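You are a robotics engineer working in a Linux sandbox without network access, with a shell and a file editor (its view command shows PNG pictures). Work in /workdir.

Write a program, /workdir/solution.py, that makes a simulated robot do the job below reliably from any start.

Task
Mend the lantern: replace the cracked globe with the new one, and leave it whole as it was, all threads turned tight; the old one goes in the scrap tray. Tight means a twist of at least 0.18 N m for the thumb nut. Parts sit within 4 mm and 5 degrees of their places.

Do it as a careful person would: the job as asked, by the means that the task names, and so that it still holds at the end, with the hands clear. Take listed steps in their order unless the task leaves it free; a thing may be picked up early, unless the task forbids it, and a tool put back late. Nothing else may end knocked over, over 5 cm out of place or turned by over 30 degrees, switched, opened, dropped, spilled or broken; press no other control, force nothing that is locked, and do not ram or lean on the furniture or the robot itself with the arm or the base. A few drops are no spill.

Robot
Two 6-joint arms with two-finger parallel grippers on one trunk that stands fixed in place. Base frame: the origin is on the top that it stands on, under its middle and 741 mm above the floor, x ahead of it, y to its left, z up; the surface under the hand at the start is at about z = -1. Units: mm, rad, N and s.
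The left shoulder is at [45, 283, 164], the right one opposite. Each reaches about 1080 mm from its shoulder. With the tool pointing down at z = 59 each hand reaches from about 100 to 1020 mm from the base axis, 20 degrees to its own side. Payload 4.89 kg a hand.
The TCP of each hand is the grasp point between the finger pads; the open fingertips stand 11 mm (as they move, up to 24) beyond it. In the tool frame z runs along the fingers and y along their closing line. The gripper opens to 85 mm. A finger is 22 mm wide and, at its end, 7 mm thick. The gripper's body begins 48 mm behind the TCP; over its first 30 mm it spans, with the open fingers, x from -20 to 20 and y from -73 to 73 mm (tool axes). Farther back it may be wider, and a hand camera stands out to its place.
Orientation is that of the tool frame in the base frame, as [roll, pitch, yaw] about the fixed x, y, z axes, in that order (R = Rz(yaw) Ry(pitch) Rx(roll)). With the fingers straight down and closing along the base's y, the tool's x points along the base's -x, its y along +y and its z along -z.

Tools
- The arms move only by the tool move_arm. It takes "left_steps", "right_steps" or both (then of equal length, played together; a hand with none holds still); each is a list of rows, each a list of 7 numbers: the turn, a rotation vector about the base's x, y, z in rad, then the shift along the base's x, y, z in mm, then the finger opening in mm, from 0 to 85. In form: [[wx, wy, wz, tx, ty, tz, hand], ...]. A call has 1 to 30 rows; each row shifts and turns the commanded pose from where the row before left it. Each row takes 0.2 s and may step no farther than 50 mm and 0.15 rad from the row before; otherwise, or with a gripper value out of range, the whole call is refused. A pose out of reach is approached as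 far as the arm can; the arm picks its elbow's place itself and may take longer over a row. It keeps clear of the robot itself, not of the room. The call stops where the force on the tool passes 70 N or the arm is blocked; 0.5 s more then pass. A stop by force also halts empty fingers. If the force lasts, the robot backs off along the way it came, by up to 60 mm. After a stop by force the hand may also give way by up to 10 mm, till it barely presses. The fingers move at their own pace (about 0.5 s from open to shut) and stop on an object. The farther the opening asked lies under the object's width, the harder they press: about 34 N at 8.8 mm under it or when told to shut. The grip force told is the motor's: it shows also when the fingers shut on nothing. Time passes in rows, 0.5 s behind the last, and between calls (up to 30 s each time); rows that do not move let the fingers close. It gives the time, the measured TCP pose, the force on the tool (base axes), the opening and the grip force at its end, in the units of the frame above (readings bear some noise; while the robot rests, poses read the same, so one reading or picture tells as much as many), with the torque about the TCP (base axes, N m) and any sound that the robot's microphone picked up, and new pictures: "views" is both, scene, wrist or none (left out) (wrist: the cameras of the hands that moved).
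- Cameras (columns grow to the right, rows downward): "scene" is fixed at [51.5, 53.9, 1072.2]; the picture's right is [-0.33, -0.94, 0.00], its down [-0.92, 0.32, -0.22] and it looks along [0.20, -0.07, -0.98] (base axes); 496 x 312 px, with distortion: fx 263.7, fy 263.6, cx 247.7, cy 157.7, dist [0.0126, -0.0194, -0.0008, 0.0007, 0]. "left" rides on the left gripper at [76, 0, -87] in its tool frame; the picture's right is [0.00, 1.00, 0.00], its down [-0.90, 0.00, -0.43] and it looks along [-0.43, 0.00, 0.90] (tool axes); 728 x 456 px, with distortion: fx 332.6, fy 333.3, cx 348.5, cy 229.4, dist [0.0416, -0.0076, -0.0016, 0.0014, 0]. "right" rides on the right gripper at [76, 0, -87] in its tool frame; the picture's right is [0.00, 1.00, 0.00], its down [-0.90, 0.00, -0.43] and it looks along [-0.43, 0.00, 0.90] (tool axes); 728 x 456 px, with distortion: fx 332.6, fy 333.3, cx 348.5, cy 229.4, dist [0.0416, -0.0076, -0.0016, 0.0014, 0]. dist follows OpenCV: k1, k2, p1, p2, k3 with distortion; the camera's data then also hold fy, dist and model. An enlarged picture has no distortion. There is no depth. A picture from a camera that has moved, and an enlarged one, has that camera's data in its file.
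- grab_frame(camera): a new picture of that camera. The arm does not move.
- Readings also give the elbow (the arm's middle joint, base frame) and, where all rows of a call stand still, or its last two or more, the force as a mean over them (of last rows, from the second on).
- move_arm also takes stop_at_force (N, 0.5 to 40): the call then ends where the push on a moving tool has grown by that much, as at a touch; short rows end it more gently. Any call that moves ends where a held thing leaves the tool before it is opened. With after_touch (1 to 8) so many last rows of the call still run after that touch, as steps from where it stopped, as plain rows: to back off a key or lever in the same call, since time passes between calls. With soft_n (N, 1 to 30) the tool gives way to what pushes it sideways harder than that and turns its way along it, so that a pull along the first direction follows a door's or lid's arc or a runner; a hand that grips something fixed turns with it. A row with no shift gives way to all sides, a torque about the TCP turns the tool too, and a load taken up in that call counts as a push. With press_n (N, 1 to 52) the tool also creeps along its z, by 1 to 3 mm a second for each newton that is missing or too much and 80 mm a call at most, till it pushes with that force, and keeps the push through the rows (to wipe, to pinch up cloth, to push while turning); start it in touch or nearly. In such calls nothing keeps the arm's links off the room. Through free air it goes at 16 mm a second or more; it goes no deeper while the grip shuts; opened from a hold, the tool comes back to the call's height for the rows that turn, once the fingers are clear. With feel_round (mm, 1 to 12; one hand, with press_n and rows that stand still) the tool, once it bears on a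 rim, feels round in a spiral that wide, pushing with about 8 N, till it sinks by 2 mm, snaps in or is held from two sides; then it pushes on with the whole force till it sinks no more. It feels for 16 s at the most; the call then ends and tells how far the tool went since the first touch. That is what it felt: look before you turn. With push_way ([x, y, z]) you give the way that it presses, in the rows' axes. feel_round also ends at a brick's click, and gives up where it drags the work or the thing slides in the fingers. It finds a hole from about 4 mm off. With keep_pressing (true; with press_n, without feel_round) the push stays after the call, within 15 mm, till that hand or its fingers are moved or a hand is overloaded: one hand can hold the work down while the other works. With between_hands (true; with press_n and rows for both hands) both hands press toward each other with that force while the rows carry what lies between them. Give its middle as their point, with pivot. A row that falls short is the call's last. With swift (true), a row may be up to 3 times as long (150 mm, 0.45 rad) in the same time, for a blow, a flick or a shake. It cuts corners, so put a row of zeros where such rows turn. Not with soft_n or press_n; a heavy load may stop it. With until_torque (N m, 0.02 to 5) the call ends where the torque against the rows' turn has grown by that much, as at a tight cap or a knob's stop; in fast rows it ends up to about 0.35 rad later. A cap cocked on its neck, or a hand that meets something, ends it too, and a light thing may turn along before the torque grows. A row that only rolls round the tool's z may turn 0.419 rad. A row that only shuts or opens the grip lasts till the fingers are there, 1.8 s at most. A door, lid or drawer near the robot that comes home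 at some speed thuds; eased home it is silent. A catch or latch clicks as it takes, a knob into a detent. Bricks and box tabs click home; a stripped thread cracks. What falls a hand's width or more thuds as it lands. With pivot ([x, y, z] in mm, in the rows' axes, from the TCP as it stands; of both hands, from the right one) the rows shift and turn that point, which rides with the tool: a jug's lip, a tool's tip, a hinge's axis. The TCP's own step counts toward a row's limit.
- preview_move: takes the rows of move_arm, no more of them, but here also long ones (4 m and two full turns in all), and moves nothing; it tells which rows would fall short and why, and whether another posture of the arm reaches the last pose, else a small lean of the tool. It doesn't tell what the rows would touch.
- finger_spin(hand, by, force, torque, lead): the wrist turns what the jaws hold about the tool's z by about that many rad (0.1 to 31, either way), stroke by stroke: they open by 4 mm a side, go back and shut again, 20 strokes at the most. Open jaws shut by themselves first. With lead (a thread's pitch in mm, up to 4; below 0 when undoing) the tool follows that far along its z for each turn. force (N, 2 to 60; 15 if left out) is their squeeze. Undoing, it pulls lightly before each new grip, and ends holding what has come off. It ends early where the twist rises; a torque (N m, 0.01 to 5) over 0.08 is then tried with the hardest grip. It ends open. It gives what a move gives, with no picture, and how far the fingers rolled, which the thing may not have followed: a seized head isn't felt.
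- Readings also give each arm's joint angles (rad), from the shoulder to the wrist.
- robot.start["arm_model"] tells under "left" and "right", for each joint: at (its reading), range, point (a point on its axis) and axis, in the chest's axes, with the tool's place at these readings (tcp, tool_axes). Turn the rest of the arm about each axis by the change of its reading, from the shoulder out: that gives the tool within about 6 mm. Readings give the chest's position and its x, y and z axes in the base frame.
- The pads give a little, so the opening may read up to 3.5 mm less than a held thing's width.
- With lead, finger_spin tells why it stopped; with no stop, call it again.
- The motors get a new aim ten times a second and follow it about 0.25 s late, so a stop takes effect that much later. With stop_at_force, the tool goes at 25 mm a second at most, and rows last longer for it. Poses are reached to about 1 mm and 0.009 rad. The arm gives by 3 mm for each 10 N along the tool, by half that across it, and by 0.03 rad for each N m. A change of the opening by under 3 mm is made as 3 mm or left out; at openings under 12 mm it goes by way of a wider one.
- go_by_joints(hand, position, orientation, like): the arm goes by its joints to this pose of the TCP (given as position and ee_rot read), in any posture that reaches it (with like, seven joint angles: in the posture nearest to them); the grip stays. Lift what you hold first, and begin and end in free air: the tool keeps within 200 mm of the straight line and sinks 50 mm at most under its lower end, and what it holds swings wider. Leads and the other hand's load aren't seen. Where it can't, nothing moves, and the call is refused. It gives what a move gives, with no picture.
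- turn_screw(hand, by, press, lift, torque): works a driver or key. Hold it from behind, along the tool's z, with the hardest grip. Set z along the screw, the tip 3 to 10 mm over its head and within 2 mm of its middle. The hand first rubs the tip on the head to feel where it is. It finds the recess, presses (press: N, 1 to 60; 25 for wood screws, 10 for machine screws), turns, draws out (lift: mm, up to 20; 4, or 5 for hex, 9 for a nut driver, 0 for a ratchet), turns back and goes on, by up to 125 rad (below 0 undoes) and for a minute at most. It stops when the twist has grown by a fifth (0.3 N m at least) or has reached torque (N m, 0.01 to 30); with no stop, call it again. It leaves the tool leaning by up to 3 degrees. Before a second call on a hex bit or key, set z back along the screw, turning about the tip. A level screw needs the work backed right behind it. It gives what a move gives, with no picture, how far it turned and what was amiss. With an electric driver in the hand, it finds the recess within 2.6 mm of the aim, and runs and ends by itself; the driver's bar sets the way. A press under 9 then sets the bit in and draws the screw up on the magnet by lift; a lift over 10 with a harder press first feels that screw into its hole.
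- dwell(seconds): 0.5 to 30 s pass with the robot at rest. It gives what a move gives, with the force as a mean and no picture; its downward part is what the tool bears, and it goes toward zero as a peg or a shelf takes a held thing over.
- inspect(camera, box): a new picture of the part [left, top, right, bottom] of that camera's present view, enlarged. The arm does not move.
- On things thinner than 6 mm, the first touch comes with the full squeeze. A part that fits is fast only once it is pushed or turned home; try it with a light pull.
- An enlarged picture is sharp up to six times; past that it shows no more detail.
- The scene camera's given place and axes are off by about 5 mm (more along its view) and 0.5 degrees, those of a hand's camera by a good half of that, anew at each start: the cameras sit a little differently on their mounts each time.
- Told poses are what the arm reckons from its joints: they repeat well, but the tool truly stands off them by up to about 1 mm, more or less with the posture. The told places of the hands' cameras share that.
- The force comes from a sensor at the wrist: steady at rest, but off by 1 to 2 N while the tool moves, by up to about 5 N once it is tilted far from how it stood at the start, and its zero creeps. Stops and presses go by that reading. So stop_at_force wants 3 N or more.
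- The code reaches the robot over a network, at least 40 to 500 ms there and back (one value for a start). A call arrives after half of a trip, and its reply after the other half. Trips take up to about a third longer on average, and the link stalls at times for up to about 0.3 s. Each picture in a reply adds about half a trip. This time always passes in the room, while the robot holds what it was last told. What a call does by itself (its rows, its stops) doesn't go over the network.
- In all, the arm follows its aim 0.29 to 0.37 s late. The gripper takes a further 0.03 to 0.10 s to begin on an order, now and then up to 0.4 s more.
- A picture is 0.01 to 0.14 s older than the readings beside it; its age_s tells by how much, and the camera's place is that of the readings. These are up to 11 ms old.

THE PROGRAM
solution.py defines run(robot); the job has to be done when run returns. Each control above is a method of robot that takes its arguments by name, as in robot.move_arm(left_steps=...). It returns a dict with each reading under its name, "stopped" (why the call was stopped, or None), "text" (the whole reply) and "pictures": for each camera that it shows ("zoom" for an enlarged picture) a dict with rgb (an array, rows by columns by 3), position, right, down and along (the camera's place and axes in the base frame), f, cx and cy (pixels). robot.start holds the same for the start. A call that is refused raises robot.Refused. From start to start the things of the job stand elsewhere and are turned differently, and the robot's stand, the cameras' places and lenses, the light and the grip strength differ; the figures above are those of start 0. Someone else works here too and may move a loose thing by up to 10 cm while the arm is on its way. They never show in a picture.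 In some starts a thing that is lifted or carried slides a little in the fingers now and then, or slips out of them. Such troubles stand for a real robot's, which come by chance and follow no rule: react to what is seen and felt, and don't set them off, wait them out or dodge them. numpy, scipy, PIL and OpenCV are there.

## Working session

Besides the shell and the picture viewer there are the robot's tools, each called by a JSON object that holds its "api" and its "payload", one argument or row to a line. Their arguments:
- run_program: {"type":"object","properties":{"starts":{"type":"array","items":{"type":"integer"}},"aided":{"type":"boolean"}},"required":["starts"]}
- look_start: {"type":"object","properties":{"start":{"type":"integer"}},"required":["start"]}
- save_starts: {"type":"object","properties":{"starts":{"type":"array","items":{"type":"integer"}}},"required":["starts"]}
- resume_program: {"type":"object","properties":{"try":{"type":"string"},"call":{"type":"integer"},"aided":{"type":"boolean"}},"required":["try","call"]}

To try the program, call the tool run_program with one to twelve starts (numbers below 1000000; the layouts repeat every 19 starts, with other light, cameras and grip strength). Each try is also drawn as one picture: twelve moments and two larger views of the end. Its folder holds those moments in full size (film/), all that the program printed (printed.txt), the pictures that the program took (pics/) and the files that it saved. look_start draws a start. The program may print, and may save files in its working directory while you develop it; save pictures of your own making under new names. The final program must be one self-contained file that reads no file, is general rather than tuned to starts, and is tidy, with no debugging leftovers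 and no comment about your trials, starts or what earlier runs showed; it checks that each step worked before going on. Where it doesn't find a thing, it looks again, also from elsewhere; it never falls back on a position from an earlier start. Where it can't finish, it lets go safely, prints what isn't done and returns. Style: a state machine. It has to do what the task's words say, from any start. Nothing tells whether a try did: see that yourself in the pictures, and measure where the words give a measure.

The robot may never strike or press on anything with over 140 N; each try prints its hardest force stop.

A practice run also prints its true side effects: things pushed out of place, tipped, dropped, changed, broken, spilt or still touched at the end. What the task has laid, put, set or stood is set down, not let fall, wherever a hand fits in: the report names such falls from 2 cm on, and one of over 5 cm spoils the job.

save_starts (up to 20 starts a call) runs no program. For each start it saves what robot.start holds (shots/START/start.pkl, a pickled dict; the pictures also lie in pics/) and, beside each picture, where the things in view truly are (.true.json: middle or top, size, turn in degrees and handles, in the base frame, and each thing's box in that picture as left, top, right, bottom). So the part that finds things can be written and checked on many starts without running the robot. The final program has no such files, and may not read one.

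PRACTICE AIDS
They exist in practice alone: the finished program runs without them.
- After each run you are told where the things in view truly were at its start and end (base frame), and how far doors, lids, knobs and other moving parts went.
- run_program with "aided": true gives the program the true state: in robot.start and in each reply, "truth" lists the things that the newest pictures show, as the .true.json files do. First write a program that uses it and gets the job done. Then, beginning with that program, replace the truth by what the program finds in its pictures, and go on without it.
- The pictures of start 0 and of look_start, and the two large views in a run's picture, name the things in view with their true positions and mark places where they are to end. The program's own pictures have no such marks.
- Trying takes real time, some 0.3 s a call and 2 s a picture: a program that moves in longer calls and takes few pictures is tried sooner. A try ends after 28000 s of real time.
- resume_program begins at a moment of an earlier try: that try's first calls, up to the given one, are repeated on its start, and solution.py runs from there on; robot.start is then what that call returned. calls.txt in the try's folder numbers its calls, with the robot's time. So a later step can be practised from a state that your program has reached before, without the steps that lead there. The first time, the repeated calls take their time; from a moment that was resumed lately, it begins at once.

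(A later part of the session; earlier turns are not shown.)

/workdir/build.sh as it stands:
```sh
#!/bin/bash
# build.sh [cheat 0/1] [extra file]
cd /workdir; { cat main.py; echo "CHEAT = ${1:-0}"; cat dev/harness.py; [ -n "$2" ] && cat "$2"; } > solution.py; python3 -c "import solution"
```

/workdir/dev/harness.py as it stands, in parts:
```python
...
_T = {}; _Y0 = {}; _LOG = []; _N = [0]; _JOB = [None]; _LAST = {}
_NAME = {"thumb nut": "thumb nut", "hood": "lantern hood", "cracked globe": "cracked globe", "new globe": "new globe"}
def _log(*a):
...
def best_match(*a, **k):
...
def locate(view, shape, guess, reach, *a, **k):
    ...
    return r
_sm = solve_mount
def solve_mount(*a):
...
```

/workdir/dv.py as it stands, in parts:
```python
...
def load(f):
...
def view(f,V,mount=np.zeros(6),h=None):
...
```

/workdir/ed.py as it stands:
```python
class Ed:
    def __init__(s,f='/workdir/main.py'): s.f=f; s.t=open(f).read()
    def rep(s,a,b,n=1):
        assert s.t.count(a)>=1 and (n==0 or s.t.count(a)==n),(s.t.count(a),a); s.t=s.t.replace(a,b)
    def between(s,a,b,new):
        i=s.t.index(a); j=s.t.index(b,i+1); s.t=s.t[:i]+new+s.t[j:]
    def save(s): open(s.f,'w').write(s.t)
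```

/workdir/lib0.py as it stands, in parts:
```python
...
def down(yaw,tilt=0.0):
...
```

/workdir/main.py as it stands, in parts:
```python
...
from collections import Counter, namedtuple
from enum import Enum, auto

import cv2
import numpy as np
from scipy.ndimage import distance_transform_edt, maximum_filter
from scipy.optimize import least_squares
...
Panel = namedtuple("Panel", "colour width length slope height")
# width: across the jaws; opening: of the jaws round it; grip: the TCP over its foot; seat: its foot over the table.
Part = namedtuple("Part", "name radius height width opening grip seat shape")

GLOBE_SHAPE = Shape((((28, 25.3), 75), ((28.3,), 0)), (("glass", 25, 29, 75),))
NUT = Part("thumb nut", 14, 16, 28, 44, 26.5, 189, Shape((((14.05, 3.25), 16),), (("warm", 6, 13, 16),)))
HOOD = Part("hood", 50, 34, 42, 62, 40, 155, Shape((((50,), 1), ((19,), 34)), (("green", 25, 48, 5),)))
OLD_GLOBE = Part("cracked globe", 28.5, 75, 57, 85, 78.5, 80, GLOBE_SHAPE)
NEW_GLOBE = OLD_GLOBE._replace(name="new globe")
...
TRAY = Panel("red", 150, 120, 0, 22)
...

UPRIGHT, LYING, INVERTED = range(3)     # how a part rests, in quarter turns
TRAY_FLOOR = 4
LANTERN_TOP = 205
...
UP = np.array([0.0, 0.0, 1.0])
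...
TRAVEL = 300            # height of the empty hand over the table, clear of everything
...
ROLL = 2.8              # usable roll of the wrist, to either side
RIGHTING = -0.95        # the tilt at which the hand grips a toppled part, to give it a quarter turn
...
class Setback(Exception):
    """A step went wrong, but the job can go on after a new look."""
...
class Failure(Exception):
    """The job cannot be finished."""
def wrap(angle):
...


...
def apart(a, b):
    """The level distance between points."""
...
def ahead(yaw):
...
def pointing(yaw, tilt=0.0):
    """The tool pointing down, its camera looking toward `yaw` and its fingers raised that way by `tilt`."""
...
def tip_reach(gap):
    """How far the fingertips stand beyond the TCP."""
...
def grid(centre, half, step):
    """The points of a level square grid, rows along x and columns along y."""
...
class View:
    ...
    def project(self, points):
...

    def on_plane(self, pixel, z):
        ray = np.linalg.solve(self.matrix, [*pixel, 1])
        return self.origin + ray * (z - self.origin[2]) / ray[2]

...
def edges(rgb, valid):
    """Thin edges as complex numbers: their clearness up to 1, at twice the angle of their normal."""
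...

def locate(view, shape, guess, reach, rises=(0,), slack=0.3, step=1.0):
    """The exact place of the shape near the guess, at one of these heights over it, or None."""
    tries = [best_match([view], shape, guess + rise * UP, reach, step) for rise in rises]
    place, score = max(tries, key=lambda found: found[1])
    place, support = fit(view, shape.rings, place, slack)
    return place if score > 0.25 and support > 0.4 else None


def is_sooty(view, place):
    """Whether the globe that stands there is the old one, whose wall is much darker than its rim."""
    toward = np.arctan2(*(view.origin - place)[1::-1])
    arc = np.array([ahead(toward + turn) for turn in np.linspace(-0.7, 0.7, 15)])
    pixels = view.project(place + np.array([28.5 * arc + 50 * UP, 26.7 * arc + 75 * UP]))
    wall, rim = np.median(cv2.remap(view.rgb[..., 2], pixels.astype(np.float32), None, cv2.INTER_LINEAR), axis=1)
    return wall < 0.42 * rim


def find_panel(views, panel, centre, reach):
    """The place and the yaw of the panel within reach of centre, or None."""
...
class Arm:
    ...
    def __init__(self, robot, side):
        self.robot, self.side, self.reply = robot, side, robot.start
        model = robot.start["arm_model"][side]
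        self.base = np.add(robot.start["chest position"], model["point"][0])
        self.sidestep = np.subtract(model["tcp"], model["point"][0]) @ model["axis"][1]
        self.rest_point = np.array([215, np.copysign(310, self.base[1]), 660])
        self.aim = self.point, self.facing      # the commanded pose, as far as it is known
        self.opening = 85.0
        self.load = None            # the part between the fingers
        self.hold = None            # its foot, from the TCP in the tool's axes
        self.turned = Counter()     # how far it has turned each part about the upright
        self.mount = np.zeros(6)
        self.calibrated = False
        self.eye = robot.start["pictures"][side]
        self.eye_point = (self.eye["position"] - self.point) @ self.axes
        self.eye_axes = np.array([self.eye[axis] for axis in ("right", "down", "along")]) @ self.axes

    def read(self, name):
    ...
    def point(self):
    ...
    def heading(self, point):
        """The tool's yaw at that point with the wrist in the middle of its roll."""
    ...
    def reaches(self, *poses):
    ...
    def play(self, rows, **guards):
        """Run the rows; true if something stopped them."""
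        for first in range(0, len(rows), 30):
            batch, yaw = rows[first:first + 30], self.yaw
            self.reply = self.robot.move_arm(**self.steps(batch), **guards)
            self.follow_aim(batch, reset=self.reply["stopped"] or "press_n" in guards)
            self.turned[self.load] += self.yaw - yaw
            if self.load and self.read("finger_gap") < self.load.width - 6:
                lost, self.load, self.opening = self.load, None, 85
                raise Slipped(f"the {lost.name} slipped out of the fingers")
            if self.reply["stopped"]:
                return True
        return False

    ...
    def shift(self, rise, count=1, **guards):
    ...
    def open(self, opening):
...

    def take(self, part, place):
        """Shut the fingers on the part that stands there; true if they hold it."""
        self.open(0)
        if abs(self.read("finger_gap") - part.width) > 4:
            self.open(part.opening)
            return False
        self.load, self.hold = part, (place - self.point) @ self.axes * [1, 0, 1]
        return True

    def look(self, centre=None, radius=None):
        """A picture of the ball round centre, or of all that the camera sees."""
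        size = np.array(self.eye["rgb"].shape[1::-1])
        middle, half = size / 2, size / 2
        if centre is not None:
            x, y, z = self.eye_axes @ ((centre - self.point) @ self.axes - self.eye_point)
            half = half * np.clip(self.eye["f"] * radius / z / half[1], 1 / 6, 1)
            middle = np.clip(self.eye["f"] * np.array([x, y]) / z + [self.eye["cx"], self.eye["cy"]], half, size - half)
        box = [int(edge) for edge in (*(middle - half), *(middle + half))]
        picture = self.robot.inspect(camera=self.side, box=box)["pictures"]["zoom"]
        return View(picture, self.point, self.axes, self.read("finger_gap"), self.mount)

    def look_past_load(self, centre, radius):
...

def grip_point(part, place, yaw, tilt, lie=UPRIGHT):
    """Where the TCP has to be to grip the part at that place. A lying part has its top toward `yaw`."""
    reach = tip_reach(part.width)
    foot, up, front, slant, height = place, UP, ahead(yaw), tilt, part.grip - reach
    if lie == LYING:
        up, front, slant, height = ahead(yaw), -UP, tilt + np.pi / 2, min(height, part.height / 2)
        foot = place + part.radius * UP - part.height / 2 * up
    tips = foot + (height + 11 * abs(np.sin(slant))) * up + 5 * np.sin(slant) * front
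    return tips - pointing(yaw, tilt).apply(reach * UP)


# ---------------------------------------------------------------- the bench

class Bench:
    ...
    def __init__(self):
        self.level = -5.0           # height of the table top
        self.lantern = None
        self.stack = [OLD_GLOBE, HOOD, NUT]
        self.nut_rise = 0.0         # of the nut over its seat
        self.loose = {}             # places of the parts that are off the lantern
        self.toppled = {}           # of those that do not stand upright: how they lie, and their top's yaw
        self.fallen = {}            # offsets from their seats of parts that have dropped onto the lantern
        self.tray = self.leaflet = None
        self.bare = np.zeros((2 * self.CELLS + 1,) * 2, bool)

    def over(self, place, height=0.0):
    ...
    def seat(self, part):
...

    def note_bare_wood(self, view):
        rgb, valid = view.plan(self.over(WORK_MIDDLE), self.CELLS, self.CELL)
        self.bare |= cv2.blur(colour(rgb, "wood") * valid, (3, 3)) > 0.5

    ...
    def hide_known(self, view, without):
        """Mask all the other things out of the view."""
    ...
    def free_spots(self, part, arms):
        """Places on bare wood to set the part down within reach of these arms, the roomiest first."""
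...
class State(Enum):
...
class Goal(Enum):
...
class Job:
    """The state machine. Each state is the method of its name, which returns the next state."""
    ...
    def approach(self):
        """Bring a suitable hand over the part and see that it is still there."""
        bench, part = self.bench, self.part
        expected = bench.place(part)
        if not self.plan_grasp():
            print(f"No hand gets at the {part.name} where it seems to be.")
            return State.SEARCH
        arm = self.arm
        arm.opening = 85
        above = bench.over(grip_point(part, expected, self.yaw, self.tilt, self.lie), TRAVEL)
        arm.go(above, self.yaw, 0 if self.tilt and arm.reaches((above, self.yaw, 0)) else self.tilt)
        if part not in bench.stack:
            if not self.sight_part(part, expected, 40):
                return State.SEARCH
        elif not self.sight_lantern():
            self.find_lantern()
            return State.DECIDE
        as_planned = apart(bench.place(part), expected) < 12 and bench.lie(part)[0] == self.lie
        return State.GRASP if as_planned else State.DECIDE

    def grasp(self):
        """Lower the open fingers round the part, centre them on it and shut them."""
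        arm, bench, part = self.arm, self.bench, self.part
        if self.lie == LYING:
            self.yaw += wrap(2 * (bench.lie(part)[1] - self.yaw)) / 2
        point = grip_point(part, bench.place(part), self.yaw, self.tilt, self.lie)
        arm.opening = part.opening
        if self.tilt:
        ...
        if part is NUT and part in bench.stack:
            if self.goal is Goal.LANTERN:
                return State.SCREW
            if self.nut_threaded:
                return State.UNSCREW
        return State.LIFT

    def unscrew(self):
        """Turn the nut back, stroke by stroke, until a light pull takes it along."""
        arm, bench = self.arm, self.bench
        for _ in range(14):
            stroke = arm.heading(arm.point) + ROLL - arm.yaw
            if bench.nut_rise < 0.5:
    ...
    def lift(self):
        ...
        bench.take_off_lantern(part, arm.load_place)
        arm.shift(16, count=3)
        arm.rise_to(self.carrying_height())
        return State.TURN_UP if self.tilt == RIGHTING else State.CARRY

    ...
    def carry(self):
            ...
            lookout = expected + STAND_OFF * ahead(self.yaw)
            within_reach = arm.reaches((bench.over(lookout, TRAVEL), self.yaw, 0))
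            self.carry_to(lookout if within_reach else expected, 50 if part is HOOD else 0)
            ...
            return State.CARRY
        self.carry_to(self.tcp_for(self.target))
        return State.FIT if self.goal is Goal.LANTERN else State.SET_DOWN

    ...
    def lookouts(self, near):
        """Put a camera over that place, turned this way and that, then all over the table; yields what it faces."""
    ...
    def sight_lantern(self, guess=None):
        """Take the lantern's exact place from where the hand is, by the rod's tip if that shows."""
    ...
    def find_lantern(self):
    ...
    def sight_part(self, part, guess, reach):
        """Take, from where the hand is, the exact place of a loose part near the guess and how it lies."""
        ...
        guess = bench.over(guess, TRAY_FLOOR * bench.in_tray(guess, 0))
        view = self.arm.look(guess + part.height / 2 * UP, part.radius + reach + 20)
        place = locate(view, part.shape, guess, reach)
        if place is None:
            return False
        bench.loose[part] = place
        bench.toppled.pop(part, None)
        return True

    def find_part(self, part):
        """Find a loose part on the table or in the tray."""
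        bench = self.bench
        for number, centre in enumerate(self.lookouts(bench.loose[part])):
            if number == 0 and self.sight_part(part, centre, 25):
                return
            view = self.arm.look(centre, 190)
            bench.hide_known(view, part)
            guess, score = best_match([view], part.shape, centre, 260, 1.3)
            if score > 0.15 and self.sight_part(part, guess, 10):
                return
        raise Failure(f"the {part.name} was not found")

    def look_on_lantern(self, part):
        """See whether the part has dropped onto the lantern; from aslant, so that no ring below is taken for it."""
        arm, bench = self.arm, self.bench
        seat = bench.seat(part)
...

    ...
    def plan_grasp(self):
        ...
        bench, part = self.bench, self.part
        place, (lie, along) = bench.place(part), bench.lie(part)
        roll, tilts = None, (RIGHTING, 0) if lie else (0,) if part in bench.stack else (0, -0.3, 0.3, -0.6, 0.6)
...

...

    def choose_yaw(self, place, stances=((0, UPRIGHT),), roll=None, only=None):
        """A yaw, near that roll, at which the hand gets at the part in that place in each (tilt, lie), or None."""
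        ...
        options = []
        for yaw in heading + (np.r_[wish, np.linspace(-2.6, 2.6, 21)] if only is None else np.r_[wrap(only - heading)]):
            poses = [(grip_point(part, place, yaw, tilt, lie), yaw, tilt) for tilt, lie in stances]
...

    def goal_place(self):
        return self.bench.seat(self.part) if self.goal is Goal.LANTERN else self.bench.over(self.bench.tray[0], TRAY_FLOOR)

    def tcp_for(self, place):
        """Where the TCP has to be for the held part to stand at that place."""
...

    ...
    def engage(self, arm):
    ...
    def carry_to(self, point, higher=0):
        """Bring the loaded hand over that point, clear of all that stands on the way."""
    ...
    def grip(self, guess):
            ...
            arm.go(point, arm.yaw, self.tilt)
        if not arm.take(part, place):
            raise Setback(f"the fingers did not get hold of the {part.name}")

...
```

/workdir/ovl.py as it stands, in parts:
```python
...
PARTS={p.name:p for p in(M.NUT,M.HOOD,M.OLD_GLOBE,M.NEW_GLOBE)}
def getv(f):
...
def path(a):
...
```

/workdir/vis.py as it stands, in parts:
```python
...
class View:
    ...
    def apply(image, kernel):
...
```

```bash
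cd /workdir && cat > ex.sh <<'E'
#!/bin/bash
# ex.sh run_start : context round exceptions
for s in "$@"; do echo "=== $s"; grep -E -B1 "EXC" runs/$s/log.txt | grep -v '^--' | cut -c1-130 | head -${N:-6}; grep -E "LOST|MOVED" runs/$s/log.txt | uniq | head -${N:-6}; done
E
chmod +x ex.sh; ./ex.sh 018_start{7,18,44,41,42,39,47}; grep -A14 "LOST" runs/018_start7/log.txt | sed -n 17,40p | cut -c1-150; grep "preview" runs/018_start7/log.txt | sed -E 's/row [0-9, ]+//g; s/and [0-9.]+ rad.*//' | sort | uniq -c | sort -rn | head -8
```

```text
=== 018_start7
  LOC v036 grasp cracked globe score 0.01 support 0.42 NONE [177.5 -37.4  -8.3] err [21.5 86.6  0.2]
  EXC Setback('the cracked globe is not between the fingers')
    #771 636s r 8  [169.6, -39.3, 102.6] j-0.65 F [0.4, -0.2, -1.1] T 0.0 g 0.0 31.2 ): the held thing left the tool; the comma 
  EXC Slipped('the cracked globe slipped out of the fingers')
   MOVED cracked globe [170. -40.  29.] [ 157. -116.   29.] 0
   MOVED cracked globe [ 157. -116.   29.] [ 156. -124.   29.] 0
  LOST ('cracked globe', [156.0, -124.0, 29.0], 0)
  LOST ('cracked globe', [187.0, -39.0, 29.0], 0)
=== 018_start18
    #174 318s r 8  [281.6, -364.2, 269.0] j-2.36 F [-0.1, 0.3, 0.2] T 0.0 g 0.0 29.6 ): the held thing left the tool; the comma th
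  EXC Slipped('the new globe slipped out of the fingers')
    #236 397s r 16 {'stop_at_force': 6} [633.1, -579.0, 83.8] j0.62 F [0.6, -0.4, 2.0] T 0.01 g 85.2 0.0 d): the force on the tool
  EXC Setback('the hand met something on the way down to the new globe')
    #278 460s r 16 {'stop_at_force': 6} [632.3, -578.6, 83.8] j0.63 F [0.6, 0.2, 2.3] T 0.0 g 85.2 0.1 d): the force on the tool c
  EXC Setback('the hand met something on the way down to the new globe')
  LOST ('new globe', [208.0, -431.0, 22.0], 90)
=== 018_start44
    #173 284s r 8  [320.5, -58.5, 276.1] j-1.21 F [0.4, -0.3, -0.4] T 0.01 g 0.0 31.4 ): the held thing left the tool; the comma t
  EXC Slipped('the new globe slipped out of the fingers')
    #256 389s r 16 {'stop_at_force': 6} [617.9, -584.0, 91.0] j0.61 F [0.4, 0.1, 1.0] T 0.04 g 85.2 0.6 d): the force on the tool 
  EXC Setback('the hand met something on the way down to the new globe')
    #301 447s r 16 {'stop_at_force': 6} [617.9, -585.1, 91.3] j0.60 F [0.4, -0.2, 1.0] T 0.03 g 85.2 0.6 d): the force on the tool
  EXC Setback('the hand met something on the way down to the new globe')
   MOVED new globe [ 348. -152.   31.] [ 348. -152.   28.] 90
  LOST ('new globe', [348.0, -152.0, 28.0], 90)
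=== 018_start41
    #152 260s r 5  [164.0, -57.2, 306.5] j-1.49 F [0.7, 0.1, -0.9] T 0.01 g 0.0 21.0 ): the held thing left the tool; the comma th
  EXC Slipped('the cracked globe slipped out of the fingers')
  LOST ('cracked globe', [165.0, -56.0, 112.0], 0)
=== 018_start42
    #150 299s r 5  [273.1, -43.2, 303.9] j-1.94 F [-0.6, 0.3, -12.0] T -0.01 g 6.0 42.8  
  EXC Slipped('the cracked globe slipped out of the fingers')
   MOVED hire lantern [273. -42.  95.] [272. -42. 214.] 0
   MOVED hire lantern [272. -42. 214.] [273. -42.  95.] 0
   MOVED cracked globe [277. -32. 237.] [273. -43. 111.] 0
  LOST ('cracked globe', [273.0, -43.0, 111.0], 0)
=== 018_start39
  LOC v042 grasp hood score 0.01 support 0.58 NONE [ 371.6 -364.    -8.6] err [81.6  4.   0.4]
  EXC Setback('the hood is not between the fingers')
   MOVED lantern hood [ 365. -370.    8.] [ 290. -368.    8.] 0
  LOST ('lantern hood', [290.0, -368.0, 8.0], 0)
=== 018_start47
   MOVED cracked globe [186. -14. 109.] [181. -17. 109.] 0
  LOST ('cracked globe', [187.0, -39.0, 29.0], 0)
    #776 643s r 6  [203.5, 98.3, 411.6] j-0.00 F [0.4, -0.1, -1.2] T 0.0 g 85.1 0.1  
  LOC v070 search lantern score 0.91 support 1.00  [204.4  98.5  -8.4] err [0.4 1.5 0.1]
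  LOC v070 search rod score 0.65 support 0.93  [204.2  98.   -8.3] err [0.2 1.  0.2]
    preview: right hand would fall short: row 2 (row 2: the arm would meet the other arm; short by 78.0 mm and 0.07 rad; no clear posture reach
    preview: right hand would fall short: row 1 (row 1: the arm would meet the other arm; short by 9.0 mm and 0.0 rad; no clear posture reaches
    #782 646s r 3  [244.6, 137.6, 411.5] j-0.00 F [-0.2, 0.1, -0.6] T 0.0 g 85.1 0.0  
    #785 649s r 9  [204.4, -188.7, 411.6] j-0.00 F [0.3, 0.7, -1.0] T -0.01 g 85.1 0.2  
  LOC v072 search new globe score 0.83 support 1.00  [ 204.9 -188.3   -8.4] err [-0.1  0.7  0.1]
    #788 651s r 4  [245.5, -69.3, 411.7] j0.00 F [0.0, -0.1, -0.7] T -0.02 g 85.1 0.1  
  LOC v073 search thumb nut score 0.92 support 1.00  [245.1 -69.4  -8.3] err [ 0.1  0.6 -0.3]
    #791 653s r 6  [348.1, -256.6, 411.3] j-0.01 F [0.2, 1.0, -1.0] T 0.0 g 85.1 0.1  
  LOC v074 search hood score 0.72 support 1.00  [ 364.8 -340.8   -8.4] err [-0.2  0.2 -0.4]
    #794 656s r 8  [169.1, -39.0, 411.7] j0.00 F [0.6, 0.3, -1.0] T -0.01 g 85.1 0.0  
  LOC v075 search cracked globe score 0.66 support 1.00  [187.5 -38.1  -8.3] err [0.5 0.9 0.2]
     26     preview: left hand would fall short: (: the arm would meet the robot's body; short by 20.0 mm 
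     24     preview: left hand would fall short: (: the arm would meet the robot's body; short by 81.0 mm 
     20     preview: left hand would fall short: (: the arm would meet the robot's body; short by 82.0 mm 
     19     preview: right hand would fall short: (: the arm would meet the other arm; short by 75.0 mm 
     16     preview: left hand would fall short: (: the arm would meet the robot's body; short by 110.0 mm 
     12     preview: left hand would fall short: (: the arm would meet the robot's body; short by 5.0 mm 
     11     preview: right hand would fall short: (: the arm would meet the other arm; short by 22.0 mm 
     11     preview: right hand would fall short: (: the arm would meet the other arm; short by 21.0 mm 
```

```bash
cd /workdir && grep -A42 "STATE unscrew" runs/018_start47/log.txt | grep -v "g 4[34]" | cut -c1-130; grep -A6 "STATE unscrew" runs/018_start4[24]/log.txt | cut -c28-140; python3 ovl.py 3 530 018_start18:{44,45,46} 018_start44:{44,45,46} | cut -c1-100
```

```text
STATE unscrew thumb nut TABLE right #69 87s
    #70 88s r 1  [184.7, -15.1, 206.8] j2.80 F [0.2, -1.4, 5.9] T 0.0 g 27.6 39.4  
    #71 92s r 14  [184.6, -14.9, 205.0] j2.01 F [-0.1, -0.2, 0.2] T -0.11 g 27.6 40.0  
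    #72 95s r 13  [183.9, -14.6, 205.8] j-2.80 F [-0.4, 2.0, 0.2] T -0.02 g 27.6 39.4  
    #73 96s r 1  [184.0, -14.8, 205.9] j-2.80 F [-0.6, 1.6, -6.0] T 0.01 g 27.6 39.8  
  LOC v022 unscrew thumb nut score 0.86 support 1.00  [184.1 -15.1 179.4] err [-0.9 -1.1 -1.6]
    #79 104s r 1  [184.2, -14.8, 207.5] j2.80 F [-0.3, 0.3, 0.2] T -0.04 g 27.6 39.9  
    #80 107s r 14  [183.1, -15.7, 208.8] j-2.81 F [-2.9, -1.3, 0.9] T -0.05 g 27.6 40.0  
  LOC v023 unscrew thumb nut score 0.87 support 1.00  [183.  -16.1 180.2] err [-1.  -1.1 -1.8]
    #86 115s r 1  [182.9, -16.0, 208.4] j2.80 F [-1.5, -2.1, 0.8] T 0.01 g 28.0 40.1  
    #87 119s r 15  [182.3, -15.9, 209.4] j-2.81 F [-3.1, -1.2, 1.0] T -0.02 g 28.0 39.6  
  LOC v024 unscrew thumb nut score 0.86 support 1.00  [182.6 -16.3 181.4] err [-0.4 -1.3 -1.6]
    #93 127s r 1  [182.4, -15.9, 209.3] j2.80 F [0.5, -0.1, -0.2] T 0.0 g 28.0 39.4  
    #94 130s r 15  [181.9, -15.9, 210.3] j-2.80 F [0.8, 0.8, 0.1] T -0.01 g 28.0 40.0  
  LOC v025 unscrew thumb nut score 0.91 support 1.00  [182.4 -16.5 181.9] err [-0.6 -1.5 -2.1]
    #100 139s r 1  [182.0, -16.2, 209.4] j2.80 F [0.0, -0.2, 0.5] T 0.03 g 27.6 39.8  
    #101 142s r 14  [181.7, -16.2, 210.6] j-2.81 F [-1.8, 0.0, -1.9] T -0.05 g 27.6 39.4  
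  LOC v026 unscrew thumb nut score 0.91 support 1.00  [181.8 -16.8 182.9] err [-1.2 -1.8 -2.1]
    #107 150s r 1  [181.6, -16.7, 210.5] j2.79 F [-0.6, 0.8, 0.2] T 0.02 g 27.6 40.1  
    #108 153s r 14  [180.6, -16.8, 211.8] j-2.81 F [-2.8, -1.4, 0.7] T -0.03 g 27.6 40.0  
ATE unscrew thumb nut TABLE right #69 122s
  #70 124s r 1  [273.7, -41.7, 208.3] j2.80 F [-4.3, 1.4, 6.2] T 0.01 g 27.9 43.5  
  #71 128s r 14  [273.5, -42.1, 207.5] j2.00 F [-1.0, -0.9, 4.5] T -0.01 g 27.6 43.7  
  #72 131s r 13  [274.3, -42.3, 208.0] j-2.80 F [0.3, 0.3, 1.0] T -0.03 g 27.6 43.8  
  #73 133s r 1  [274.3, -42.3, 208.1] j-2.80 F [0.1, 0.7, -2.0] T 0.0 g 27.6 44.1  
  #74 134s r 1  [274.0, -42.3, 210.4] j-2.80 F [-0.2, 0.4, 0.4] T 0.0 g 44.5 0.0  
  #75 138s r 15  [273.6, -42.0, 210.0] j2.80 F [-0.4, 0.6, 0.8] T -0.01 g 44.5 0.1  

ATE unscrew thumb nut TABLE right #69 99s
  #70 100s r 1  [152.8, -79.1, 216.2] j2.80 F [-0.3, -1.2, 5.3] T 0.04 g 28.0 38.6  
  #71 104s r 14  [152.2, -78.6, 214.9] j2.00 F [-0.4, -0.5, 2.8] T 0.0 g 27.5 38.0  
  #72 107s r 12  [153.3, -79.3, 215.8] j-2.80 F [3.2, 1.9, -0.1] T 0.0 g 27.5 37.9  
  #73 108s r 1  [153.1, -79.4, 215.9] j-2.80 F [2.8, 1.7, -2.4] T 0.0 g 27.5 37.7  
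  #74 109s r 1  [152.9, -79.4, 216.7] j-2.80 F [0.3, -0.4, -0.3] T 0.01 g 44.5 0.0  
  #75 113s r 15  [153.0, -79.4, 217.2] j2.80 F [0.6, -0.1, -0.3] T 0.03 g 44.5 0.0  
018_start18:44 new globe None [ 208.  -431.   -15.5]
018_start18:46 new globe None [ 208.  -431.   -15.5]
018_start44:44 cracked globe [292.65557033 157.21995614   3.9185039 ] [294.  157.    3.5]
018_start44:45 new globe None [ 348.  -152.    -9.5]
```

View /workdir/view/a.png

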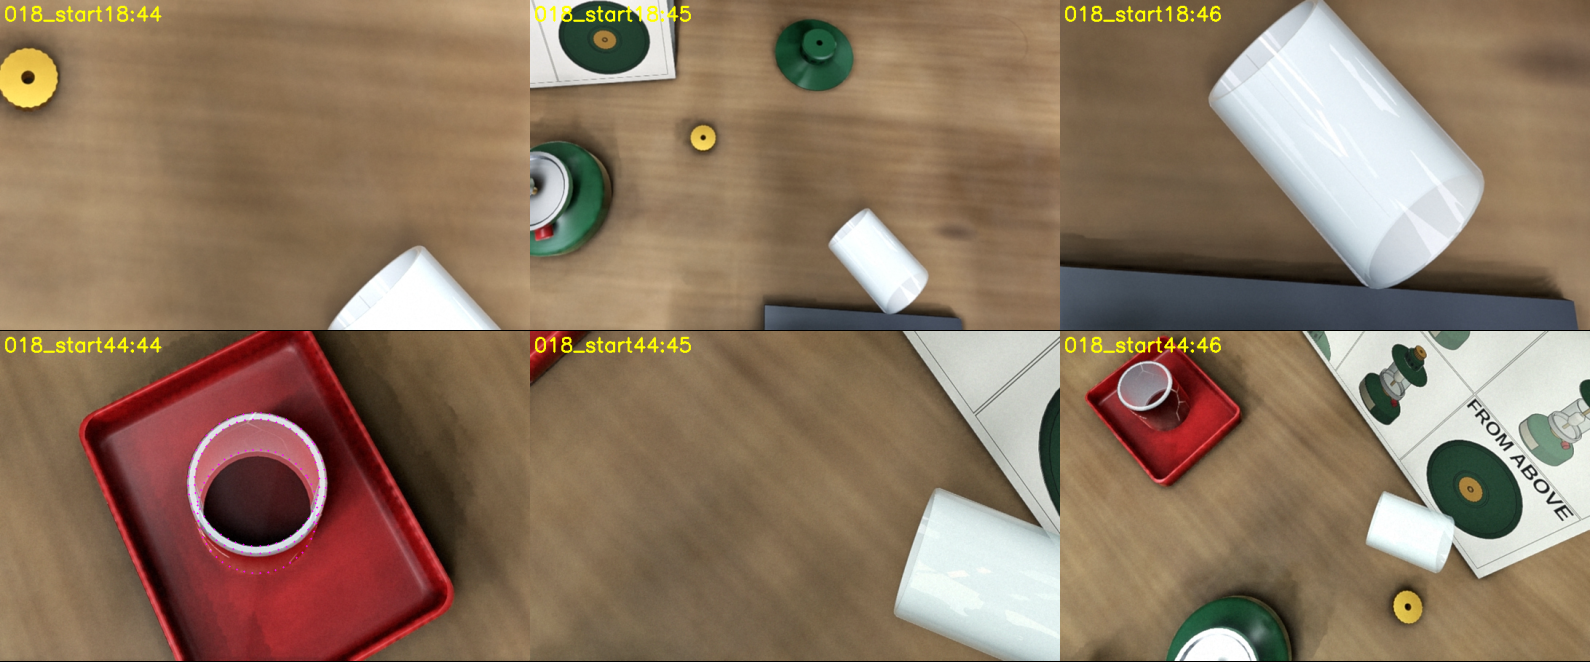

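```bash
cd /workdir && cat > e3.py <<'E'
from ed import Ed
e=Ed()
e.rep('''def is_sooty(''','''def roller_match(view, radius, length, near, tolerance):
    """A function that tells how well a cylinder's outline fits, from 0 to 1, lying at some middles along a yaw."""
    scale = min(1.5 * np.linalg.norm(near - view.origin) / view.lens[0, 0] / tolerance, 1)
    field = edges(*(cv2.resize(image, None, None, scale, scale, cv2.INTER_AREA) for image in (view.rgb, view.valid)))
    field = np.pad(3.5 * gaussian_filter(field, 1.5), 1)
    arc = np.linspace(0, np.pi, 13)[:, None]
    side = np.linspace(-length / 2, length / 2, int(5 * length / radius) + 2)[:, None]

    def scores(middles, yaw):
        axis, middles = ahead(yaw), middles[:, None]
        across = np.cross(axis, view.origin - middles)
        across *= radius / np.linalg.norm(across, axis=-1, keepdims=True)
        found = []
        for way in (-1, 1):
            end = middles + way * length / 2 * axis
            bulge = np.cross(axis, across) * np.sign((view.origin - end) @ axis * way)[..., None]
            for line in (middles + way * across + side * axis, end + np.cos(arc) * across + np.sin(arc) * bulge):
                col, row = ((view.project(line) + 0.5) * scale).T
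                normal = np.diff(col, axis=0) - 1j * np.diff(row, axis=0)
                row, col = (np.clip((pixel[1:] + pixel[:-1]) / 2 + 1, 0, size - 1).astype(int)
                            for pixel, size in zip((row, col), field.shape))
                found.append((field[row, col] * np.conj(normal) / (normal + 1e-9)).real)
        return np.vstack(found).mean(axis=0)

    return scores


def find_lying(view, part, centre, reach):
    """The likeliest place, within reach of centre, of the part on its side; the yaw of its axis; the score."""
    middle, yaw, step, swing = centre + part.radius * UP, 0.0, part.radius / 6, np.pi / 2
    for _ in range(3):
        scores = roller_match(view, part.radius, part.barrel, middle, step / 2)
        middles = grid(middle, int(reach / step), step).reshape(-1, 3)
        middles = middles[view.shows(middles) | (apart(middles, middle) < step)]
        yaws = yaw + np.linspace(-swing, swing, 17)
        table = np.array([scores(middles, turn) for turn in yaws])
        i, j = np.unravel_index(table.argmax(), table.shape)
        middle, yaw, reach, step, swing = middles[j], yaws[i], 1.5 * step, step / 2.5, swing / 5
    return middle - part.radius * UP, yaw, table.max()


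def is_sooty(''')
e.rep('import distance_transform_edt, maximum_filter','import distance_transform_edt, gaussian_filter, maximum_filter')
e.rep('''    def on_plane(''','''    def shows(self, points):
        col, row = np.clip(self.project(points) + 1.5, 0, np.add(self.valid.shape[::-1], 1)).astype(int).T
        return np.pad(self.valid, 1)[row, col] > 0

    def on_plane(''')
e.between('# width: across the jaws','GLOBE_SHAPE =','''# barrel: the length of what the jaws grip; width: across it; opening: of the jaws round it;
# grip: the TCP over the part's foot; seat: its foot over the table when it is on the lantern.
Part = namedtuple("Part", "name radius height barrel width opening grip seat shape")

''')
e.rep('14, 16, 28, 44','14, 16, 12, 28, 44'); e.rep('50, 34, 42, 62','50, 34, 20, 42, 62'); e.rep('28.5, 75, 57, 85','28.5, 75, 75, 57, 85')
e.save()
E
python3 e3.py; cat > t4.py <<'E'
import sys,time,numpy as np
from ovl import *
np.set_printoptions(precision=1,suppress=True)
NAME={"thumb nut": "thumb nut", "hood": "lantern hood", "cracked globe": "cracked globe", "new globe": "new globe"}
part=PARTS[sys.argv[1]]
for a in sys.argv[2:]:
    v=getv(path(a)); t=np.array(v.rec['truth'][NAME[part.name]]['centre']); lv=v.rec['level']
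    c=v.on_plane(np.array(v.rgb.shape[1::-1])/2,lv); reach=50 if v.rec['calls'] else 260
    t0=time.time(); p,y,s=M.find_lying(v,part,c,reach)
    print(a,reach,'in view' if v.shows(t[None])[0] and np.abs(t-c)[:2].max()<reach else '-','score %.2f yaw %.0f'%(s,np.degrees(y)),(p-t)[:2],'%.1fs'%(time.time()-t0))
E
python3 t4.py "new globe" 018_start18:{44..60} 018_start44:{44..56}
```

```text
018_start18:44 50 - score 0.07 yaw -91 [69.4 77. ] 0.1s
018_start18:45 260 in view score 1.01 yaw 43 [-0.5 -0.2] 0.6s
018_start18:46 50 in view score 0.76 yaw 43 [-0.5  0. ] 0.1s
018_start18:47 260 in view score 0.93 yaw 43 [1.4 1.3] 0.6s
018_start18:48 50 in view score 0.62 yaw 43 [1.1 0.7] 0.1s
018_start18:49 260 in view score 0.91 yaw 44 [ 1.2 -1.6] 0.6s
018_start18:50 50 in view score 0.70 yaw 44 [ 1.  -1.1] 0.1s
018_start18:51 260 in view score 0.90 yaw 43 [-0.   1.3] 0.5s
018_start18:52 50 in view score 0.67 yaw 44 [0.9 0.8] 0.1s
018_start18:53 260 in view score 0.98 yaw 43 [0.4 1.6] 0.6s
018_start18:54 50 in view score 0.83 yaw 43 [0.5 0.7] 0.1s
018_start18:55 260 in view score 0.96 yaw 43 [0.1 2.2] 0.5s
018_start18:56 50 - score 0.26 yaw 88 [-320.5  198.6] 0.1s
018_start18:57 260 in view score 0.95 yaw 43 [0.3 0.9] 0.6s
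018_start18:58 50 in view score 0.85 yaw 43 [0.7 0.6] 0.1s
018_start18:59 260 - score 0.44 yaw -90 [343.  141.1] 0.6s
018_start18:60 260 - score 0.48 yaw 52 [ 448.1 -202.6] 0.6s
018_start44:44 50 - score 0.38 yaw -3 [-40.4 312.3] 0.1s
018_start44:45 50 - score 0.29 yaw 69 [23.8 63.6] 0.1s
018_start44:46 260 in view score 0.52 yaw -14 [234.3  31.3] 0.6s
018_start44:47 50 in view score 0.81 yaw -74 [-1.6 -0.3] 0.1s
018_start44:48 260 in view score 0.50 yaw -31 [215. -12.] 0.5s
018_start44:49 50 in view score 0.64 yaw -74 [-0.7  0.6] 0.1s
018_start44:50 260 in view score 0.65 yaw -69 [-56.  313.7] 0.5s
018_start44:51 50 in view score 0.83 yaw -75 [-0.3 -0.2] 0.1s
018_start44:52 260 in view score 0.81 yaw -74 [-1.7  0.5] 0.5s
018_start44:53 50 in view score 0.73 yaw -74 [-1.7  0.8] 0.1s
018_start44:54 260 in view score 0.57 yaw -26 [ 152.7 -109.8] 0.6s
018_start44:55 50 in view score 0.59 yaw -75 [-0.5  0.6] 0.1s
018_start44:56 260 - score 0.46 yaw 14 [-209.8   63.5] 0.5s
```

```bash
cd /workdir && cat > e4.py <<'E'
from ed import Ed
e=Ed()
e.rep('middle, step / 2)','middle, max(step / 2, 0.03 * part.radius + 0.2))')
e.rep('''slack=0.3, step=1.0):''','''slack=0.3, step=1.0, least=0.25):''')
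e.rep('score > 0.25 and support','score > least and support')
e.rep('''UPRIGHT, LYING, INVERTED = range(3)     # how a part rests, in quarter turns
''','''UPRIGHT, LYING, INVERTED, CROSSWISE = range(4)      # how a part rests; crosswise: lying, but gripped by its ends
COLLAR = 7.0            # radius of the nut's neck, under its knurled barrel
''')
e.between('def grip_point(','# ---------------------------------------------------------------- the bench','''def grip_width(part, lie):
    return part.height if lie == CROSSWISE else part.width


def grip_point(part, place, yaw, tilt, lie=UPRIGHT):
    """Where the TCP has to be to grip the part at that place. A lying part has its top toward `yaw`."""
    foot, up, front, slant, height = place, UP, ahead(yaw), tilt, part.grip - tip_reach(part.width)
    if lie == LYING:
        up, front, slant, height = ahead(yaw), -UP, tilt + np.pi / 2, min(height, part.height / 2)
        foot = place + part.radius * UP - part.height / 2 * up
    elif lie == CROSSWISE:
        height = 2 * part.radius - 22
    tips = foot + (height + 11 * abs(np.sin(slant))) * up + 5 * np.sin(slant) * front
    return tips - pointing(yaw, tilt).apply(tip_reach(grip_width(part, lie)) * UP)


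''')
e.rep('< self.load.width - 6:','< self.width - 6:')
e.rep('''        self.hold = None  ''','''        self.width = None           # the gap at which they hold it
        self.hold = None  ''')
e.between('    def take(self','    def look(self','''    def take(self, part, place, width):
        """Shut the fingers on the part that rests there; true if they hold it."""
        self.open(0)
        if abs(self.read("finger_gap") - width) > 4.5:
            self.open(part.opening)
            return False
        self.load, self.width, self.hold = part, width, (place - self.point) @ self.axes * [1, 0, 1]
        return True

''')
e.rep('arm.take(part, place):','arm.take(part, place, grip_width(part, self.lie)):')
e.rep("how they lie, and their top's yaw","how they lie, and the yaws of their tops")
e.rep('''        as_planned = apart(bench.place(part), expected) < 12 and bench.lie(part)[0] == self.lie
''','''        as_planned = apart(bench.place(part), expected) < 12 and bench.lie(part)[0] == lie
''')
e.rep('''        expected = bench.place(part)
        if not self.plan''','''        expected, lie = bench.place(part), bench.lie(part)[0]
        if not self.plan''')
e.rep('''        if self.lie == LYING:
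            self.yaw += wrap(2 * (bench.lie(part)[1] - self.yaw)) / 2
''','''        if self.lie in (LYING, CROSSWISE):
            self.yaw += wrap(4 * (bench.lie(part)[1][0] - self.yaw)) / 4
''')
e.rep('''        arm.shift(16, count=3)
''','''        # Slowly and by feel while the fingers are beside the rod, which they would seize if the part slipped.
        beside_rod = bench.level + LANTERN_TOP + tip_reach(0) - arm.point[2]
        rise = max(beside_rod if apart(arm.point, bench.lantern) < 25 else 0, 16)
        if arm.shift(rise, count=int(rise / 5), stop_at_force=7):
            raise Setback(f"the {part.name} is caught")
''')
e.between('''        view = self.arm.look(guess + part.height / 2 * UP, part.radius + reach + 20)''','''    def look_on_lantern''','''        view = self.arm.look(guess + part.height / 2 * UP, part.radius + reach + 20)
        place, lie, tops = find_loose(view, part, guess, reach)
        if place is not None:
            bench.loose[part], bench.toppled[part] = place, (lie, tops)
        return place is not None

    def find_part(self, part):
        """Find a loose part on the table or in the tray."""
        bench = self.bench
        for number, centre in enumerate(self.lookouts(bench.loose[part])):
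            if number == 0 and self.sight_part(part, centre, 25):
                return
            view = self.arm.look(centre, 190)
            bench.hide_known(view, part)
            guess, score = best_match([view], part.shape, centre, 260, 1.3)
            if score > 0.15 and self.sight_part(part, guess, 10):
                return
            if part is not HOOD:
                guess, _, score = find_lying(view, part, centre, 260)
                if score > 0.4 and self.sight_part(part, guess, 10):
                    return
        raise Failure(f"the {part.name} was not found")

''')
e.rep('''def is_sooty(''','''def find_loose(view, part, guess, reach):
    """The place of a part near the guess or None, how it rests and, if it lies, the yaws where its top may be."""
    place = locate(view, part.shape, guess, reach, least=0.5)
    if place is not None or part is HOOD:
        return place, UPRIGHT, None
    place, yaw, score = find_lying(view, part, guess, reach)
    tops = np.array([yaw, yaw + np.pi])
    if part is NUT:
        middle = place + part.radius * UP
        necks = roller_match(view, COLLAR, 4, middle, 0.6)(np.array([middle - 8 * ahead(top) for top in tops]), yaw)
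        tops = tops[[necks.argmax()]]
        place = place - 2 * ahead(tops[0])
    return place if score > 0.6 else None, LYING, tops


def is_sooty(''')
e.between('''        place, (lie, along) = bench.place(part)''','''    def choose_yaw(''','''        place, (rests, tops) = bench.place(part), bench.lie(part)
        tilts = (0,) if part in bench.stack else (0, -0.3, 0.3, -0.6, 0.6)
        stances = [(RIGHTING, rests)] * (rests != UPRIGHT)
        stances += product(tilts, (LYING, CROSSWISE) if rests == LYING else (rests,))
        roll = (ROLL if self.goal is Goal.LANTERN else -ROLL) if part is NUT and part in bench.stack else None
        choice = None
        arms = sorted(self.arms, key=lambda arm: (arm is not self.arm, apart(arm.base, place)))
        for (tilt, lie), arm in product(stances, arms):
            self.engage(arm)
            yaw = self.choose_yaw(place, [(tilt, lie)], roll, tops if lie != CROSSWISE else tops[0] + SIDEWAYS)
            if yaw is None:
                continue
            by_table = self.goal is Goal.TABLE or lie != UPRIGHT or (tilt and self.goal is Goal.LANTERN)
            if not by_table and self.way_to_goal(tilt):
                self.yaw, self.tilt, self.lie = yaw, tilt, lie
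                return True
            choice = choice or (arm, yaw, tilt, lie)
            if by_table:
                break
        if choice:
            arm, self.yaw, self.tilt, self.lie = choice
            self.engage(arm)
            self.goal = Goal.TABLE
        return bool(choice)

    def way_to_goal(self, tilt, roll=None):
        """A place and a yaw at which this hand can put the part on the lantern or in the tray, or None."""
        for place in [self.bench.seat(self.part)] if self.goal is Goal.LANTERN else self.bench.tray_spots():
            yaw = self.choose_yaw(place, [(tilt, UPRIGHT)], roll)
            if yaw is not None:
                return place, yaw
        return None

    def plan_delivery(self):
        """Choose the place and the yaw at which the held part is put down."""
        arm, part = self.arm, self.part
        if self.goal is not Goal.TABLE:
            as_it_was = arm.yaw - sum(each.turned[part] for each in self.arms)
            rolls = {NUT: ROLL, HOOD: wrap(as_it_was - arm.heading(self.bench.lantern))}
            way = self.way_to_goal(self.tilt, rolls.get(part))
            if way:
                self.target, self.yaw = way
                return
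            self.goal = Goal.TABLE
        stances = [(self.tilt, self.lie)] + [(RIGHTING, self.lie)] * (self.lie in (LYING, INVERTED))
        for self.target in self.bench.free_spots(part, [arm] if OLD_GLOBE in self.bench.stack else self.arms):
            self.yaw = self.choose_yaw(self.target, stances)
            if self.yaw is not None:
                return
        raise Failure(f"there is no room to set the {part.name} down")

''')
e.rep('tops[0] + SIDEWAYS','tops[0] + np.r_[-0.5, 0.5] * np.pi')
e.rep('np.r_[wrap(only - heading)]','wrap(only - heading)')
e.between('    def goal_place(','    def tcp_for(','')
e.rep('from enum import Enum, auto\n','from enum import Enum, auto\nfrom itertools import product\n')
e.rep('''    def note_bare_wood(''','''    def tray_spots(self):
        middle, yaw = self.tray
        return [self.over(middle + along * ahead(yaw) + across * ahead(yaw + np.pi / 2), TRAY_FLOOR)
                for along, across in ((0, 0), *product((-28, 28), (-14, 14)))]

''')
e.between('''        if self.goal is Goal.LANTERN:
            if not self.sight_lantern():''','''        self.carry_to(self.tcp_for(self.target))''','''        if self.goal is Goal.LANTERN:
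            if not self.sight_lantern():
                self.find_lantern()
            self.target = bench.seat(part)
        elif self.goal is Goal.TRAY:
            middle = bench.tray[0]
            bench.tray = find_panel([arm.look_past_load(expected, 240)], TRAY, middle, 130) or bench.tray
            self.target = expected + bench.tray[0] - middle
        if apart(self.target, expected) > 15:
            return State.CARRY
''')
e.rep('''arm.reaches((bench.over(lookout, TRAVEL), self.yaw, 0))''','''arm.reaches((bench.over(lookout, TRAVEL), self.yaw, self.tilt))''')
e.save()
e=Ed('/workdir/dev/harness.py')
e.rep('''_sm = solve_mount''','''_fl, _fy = find_loose, find_lying
def find_lying(view, part, centre, reach):
    r = _fy(view, part, centre, reach); x = _T.get(_NAME[part.name])
    _log("  LYING v%03d %s reach %d score %.2f yaw %.0f" % (view.id, part.name, reach, r[2], np.degrees(r[1])), r[0], "err", x and (r[0] - x["centre"])[:2], "tilt", x and x.get("tilt"))
    return r
def find_loose(view, part, *a):
    r = _fl(view, part, *a); x = _T.get(_NAME[part.name])
    if r[0] is not None and (r[1] or x and x.get("tilt", 0) > 5): _log("  LIE v%03d" % view.id, part.name, r, x and (x["centre"], x.get("tilt"), x["yaw"]))
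    return r
_sm = solve_mount''')
e.save()
E
python3 e4.py; cat > dev/topple.py <<'E'
# topple parts on purpose: nut twice (ends inverted), old globe once
_dec = Job.decide; _fl2 = find_loose; _F = {"thumb nut": 0, "cracked globe": 0, "on": None}
def find_loose(view, part, *a):
    p, lie, tops = _fl2(view, part, *a)
    if _F["on"] is part and p is not None:
        if _F[part.name] == 0: return p, INVERTED, None
        if _F[part.name] == 1 and part is NUT and lie == LYING: return p, lie, tops + np.pi
    return p, lie, tops
_tu = Job.turn_up
def _tu2(self): _F[self.part.name] = _F.get(self.part.name, 0) + 1; return _tu(self)
Job.turn_up = _tu2
def _dec2(self):
    b = self.bench
    if NUT in b.loose and _F["thumb nut"] < 2:
        _F["on"] = NUT; self.part, self.goal = NUT, Goal.TABLE; return State.APPROACH
    if OLD_GLOBE in b.loose and _F["cracked globe"] < 1:
        _F["on"] = OLD_GLOBE; self.part, self.goal = OLD_GLOBE, Goal.TABLE; return State.APPROACH
    return _dec(self)
Job.decide = _dec2; Job.PATIENCE = 16
E
./build.sh 0 dev/topple.py
```

```text
Traceback (most recent call last):
  File "<string>", line 1, in <module>
    import solution
  File "/workdir/solution.py", line 648
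    self, view):
              ^
SyntaxError: unmatched ')'
```

{"api": "run_program", "payload": {
  "starts": [7,41,39],
  "aided": true
}}

```text
start 7: the program crashed; ended at 0 s after 0 calls; force stops 0; side effects: none; picture: runs/019_start7/film.png
truly, at the start (base frame, mm): hire lantern middle [203.0, 98.0, 93.0], turned -119.0 degrees; new globe middle [205.0, -189.0, 29.0], turned 165.0 degrees; lantern hood middle [203.0, 98.0, 164.0], turned -119.0 degrees; thumb nut middle [203.0, 98.0, 189.0], turned -119.0 degrees; scrap tray inside top [186.0, 275.0, -4.0], turned -76.0 degrees; lantern leaflet middle [480.0, 0.0, 125.0], turned -80.0 degrees
truly, at the end (base frame, mm): hire lantern middle [203.0, 98.0, 93.0], turned -119.0 degrees; new globe middle [205.0, -189.0, 29.0], turned 165.0 degrees; lantern hood middle [203.0, 98.0, 164.0], turned -119.0 degrees; thumb nut middle [203.0, 98.0, 189.0], turned -119.0 degrees; scrap tray inside top [186.0, 275.0, -4.0], turned -76.0 degrees; lantern leaflet middle [480.0, 0.0, 125.0], turned -80.0 degrees
Traceback (most recent call last):
  File "solution.py", line 648
    self, view):
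              ^
SyntaxError: unmatched ')'

start 41: the program crashed; ended at 0 s after 0 calls; force stops 0; side effects: none; picture: runs/019_start41/film.png
truly, at the start (base frame, mm): hire lantern middle [165.0, -57.0, 96.0], turned -112.0 degrees; new globe middle [360.0, -10.0, 32.0], turned 65.0 degrees; lantern hood middle [165.0, -57.0, 166.0], turned -112.0 degrees; thumb nut middle [165.0, -57.0, 191.0], turned -112.0 degrees; cracked globe middle [165.0, -57.0, 112.0], turned -112.0 degrees; scrap tray inside top [313.0, 241.0, -2.0], turned -98.0 degrees; lantern leaflet middle [624.0, 72.0, 127.0], turned -109.0 degrees
truly, at the end (base frame, mm): hire lantern middle [165.0, -57.0, 96.0], turned -112.0 degrees; new globe middle [360.0, -10.0, 32.0], turned 65.0 degrees; lantern hood middle [165.0, -57.0, 166.0], turned -112.0 degrees; thumb nut middle [165.0, -57.0, 191.0], turned -112.0 degrees; cracked globe middle [165.0, -57.0, 112.0], turned -112.0 degrees; scrap tray inside top [313.0, 241.0, -2.0], turned -98.0 degrees; lantern leaflet middle [624.0, 72.0, 127.0], turned -109.0 degrees
Traceback (most recent call last):
  File "solution.py", line 648
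    self, view):
              ^
SyntaxError: unmatched ')'

start 39: the program crashed; ended at 0 s after 0 calls; force stops 0; side effects: none; picture: runs/019_start39/film.png
truly, at the start (base frame, mm): hire lantern middle [394.0, -97.0, 92.0], turned -143.0 degrees; new globe middle [169.0, -38.0, 28.0], turned -151.0 degrees; lantern hood middle [394.0, -97.0, 163.0], turned -143.0 degrees; thumb nut middle [394.0, -97.0, 188.0], turned -143.0 degrees; cracked globe middle [394.0, -97.0, 108.0], turned -143.0 degrees; scrap tray inside top [319.0, 242.0, -5.0], turned -95.0 degrees; lantern leaflet middle [658.0, 25.0, 123.0], turned -84.0 degrees; scrap tray middle [319.0, 242.0, 6.0], turned -95.0 degrees
truly, at the end (base frame, mm): hire lantern middle [394.0, -97.0, 92.0], turned -143.0 degrees; new globe middle [169.0, -38.0, 28.0], turned -151.0 degrees; lantern hood middle [394.0, -97.0, 163.0], turned -143.0 degrees; thumb nut middle [394.0, -97.0, 188.0], turned -143.0 degrees; cracked globe middle [394.0, -97.0, 108.0], turned -143.0 degrees; scrap tray inside top [319.0, 242.0, -5.0], turned -95.0 degrees; lantern leaflet middle [658.0, 25.0, 123.0], turned -84.0 degrees; scrap tray middle [319.0, 242.0, 6.0], turned -95.0 degrees
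Traceback (most recent call last):
  File "solution.py", line 648
    self, view):
              ^
SyntaxError: unmatched ')'
```

```bash
cd /workdir && python3 - <<'E'
from ed import Ed
e=Ed(); e.rep('\nself, view):','\n    def note_bare_wood(self, view):'); e.save()
E
./build.sh 0 dev/topple.py && (python3 -m pyflakes main.py 2>&1 | head) && echo built
```

```text
python3.13: No module named pyflakes
built
```

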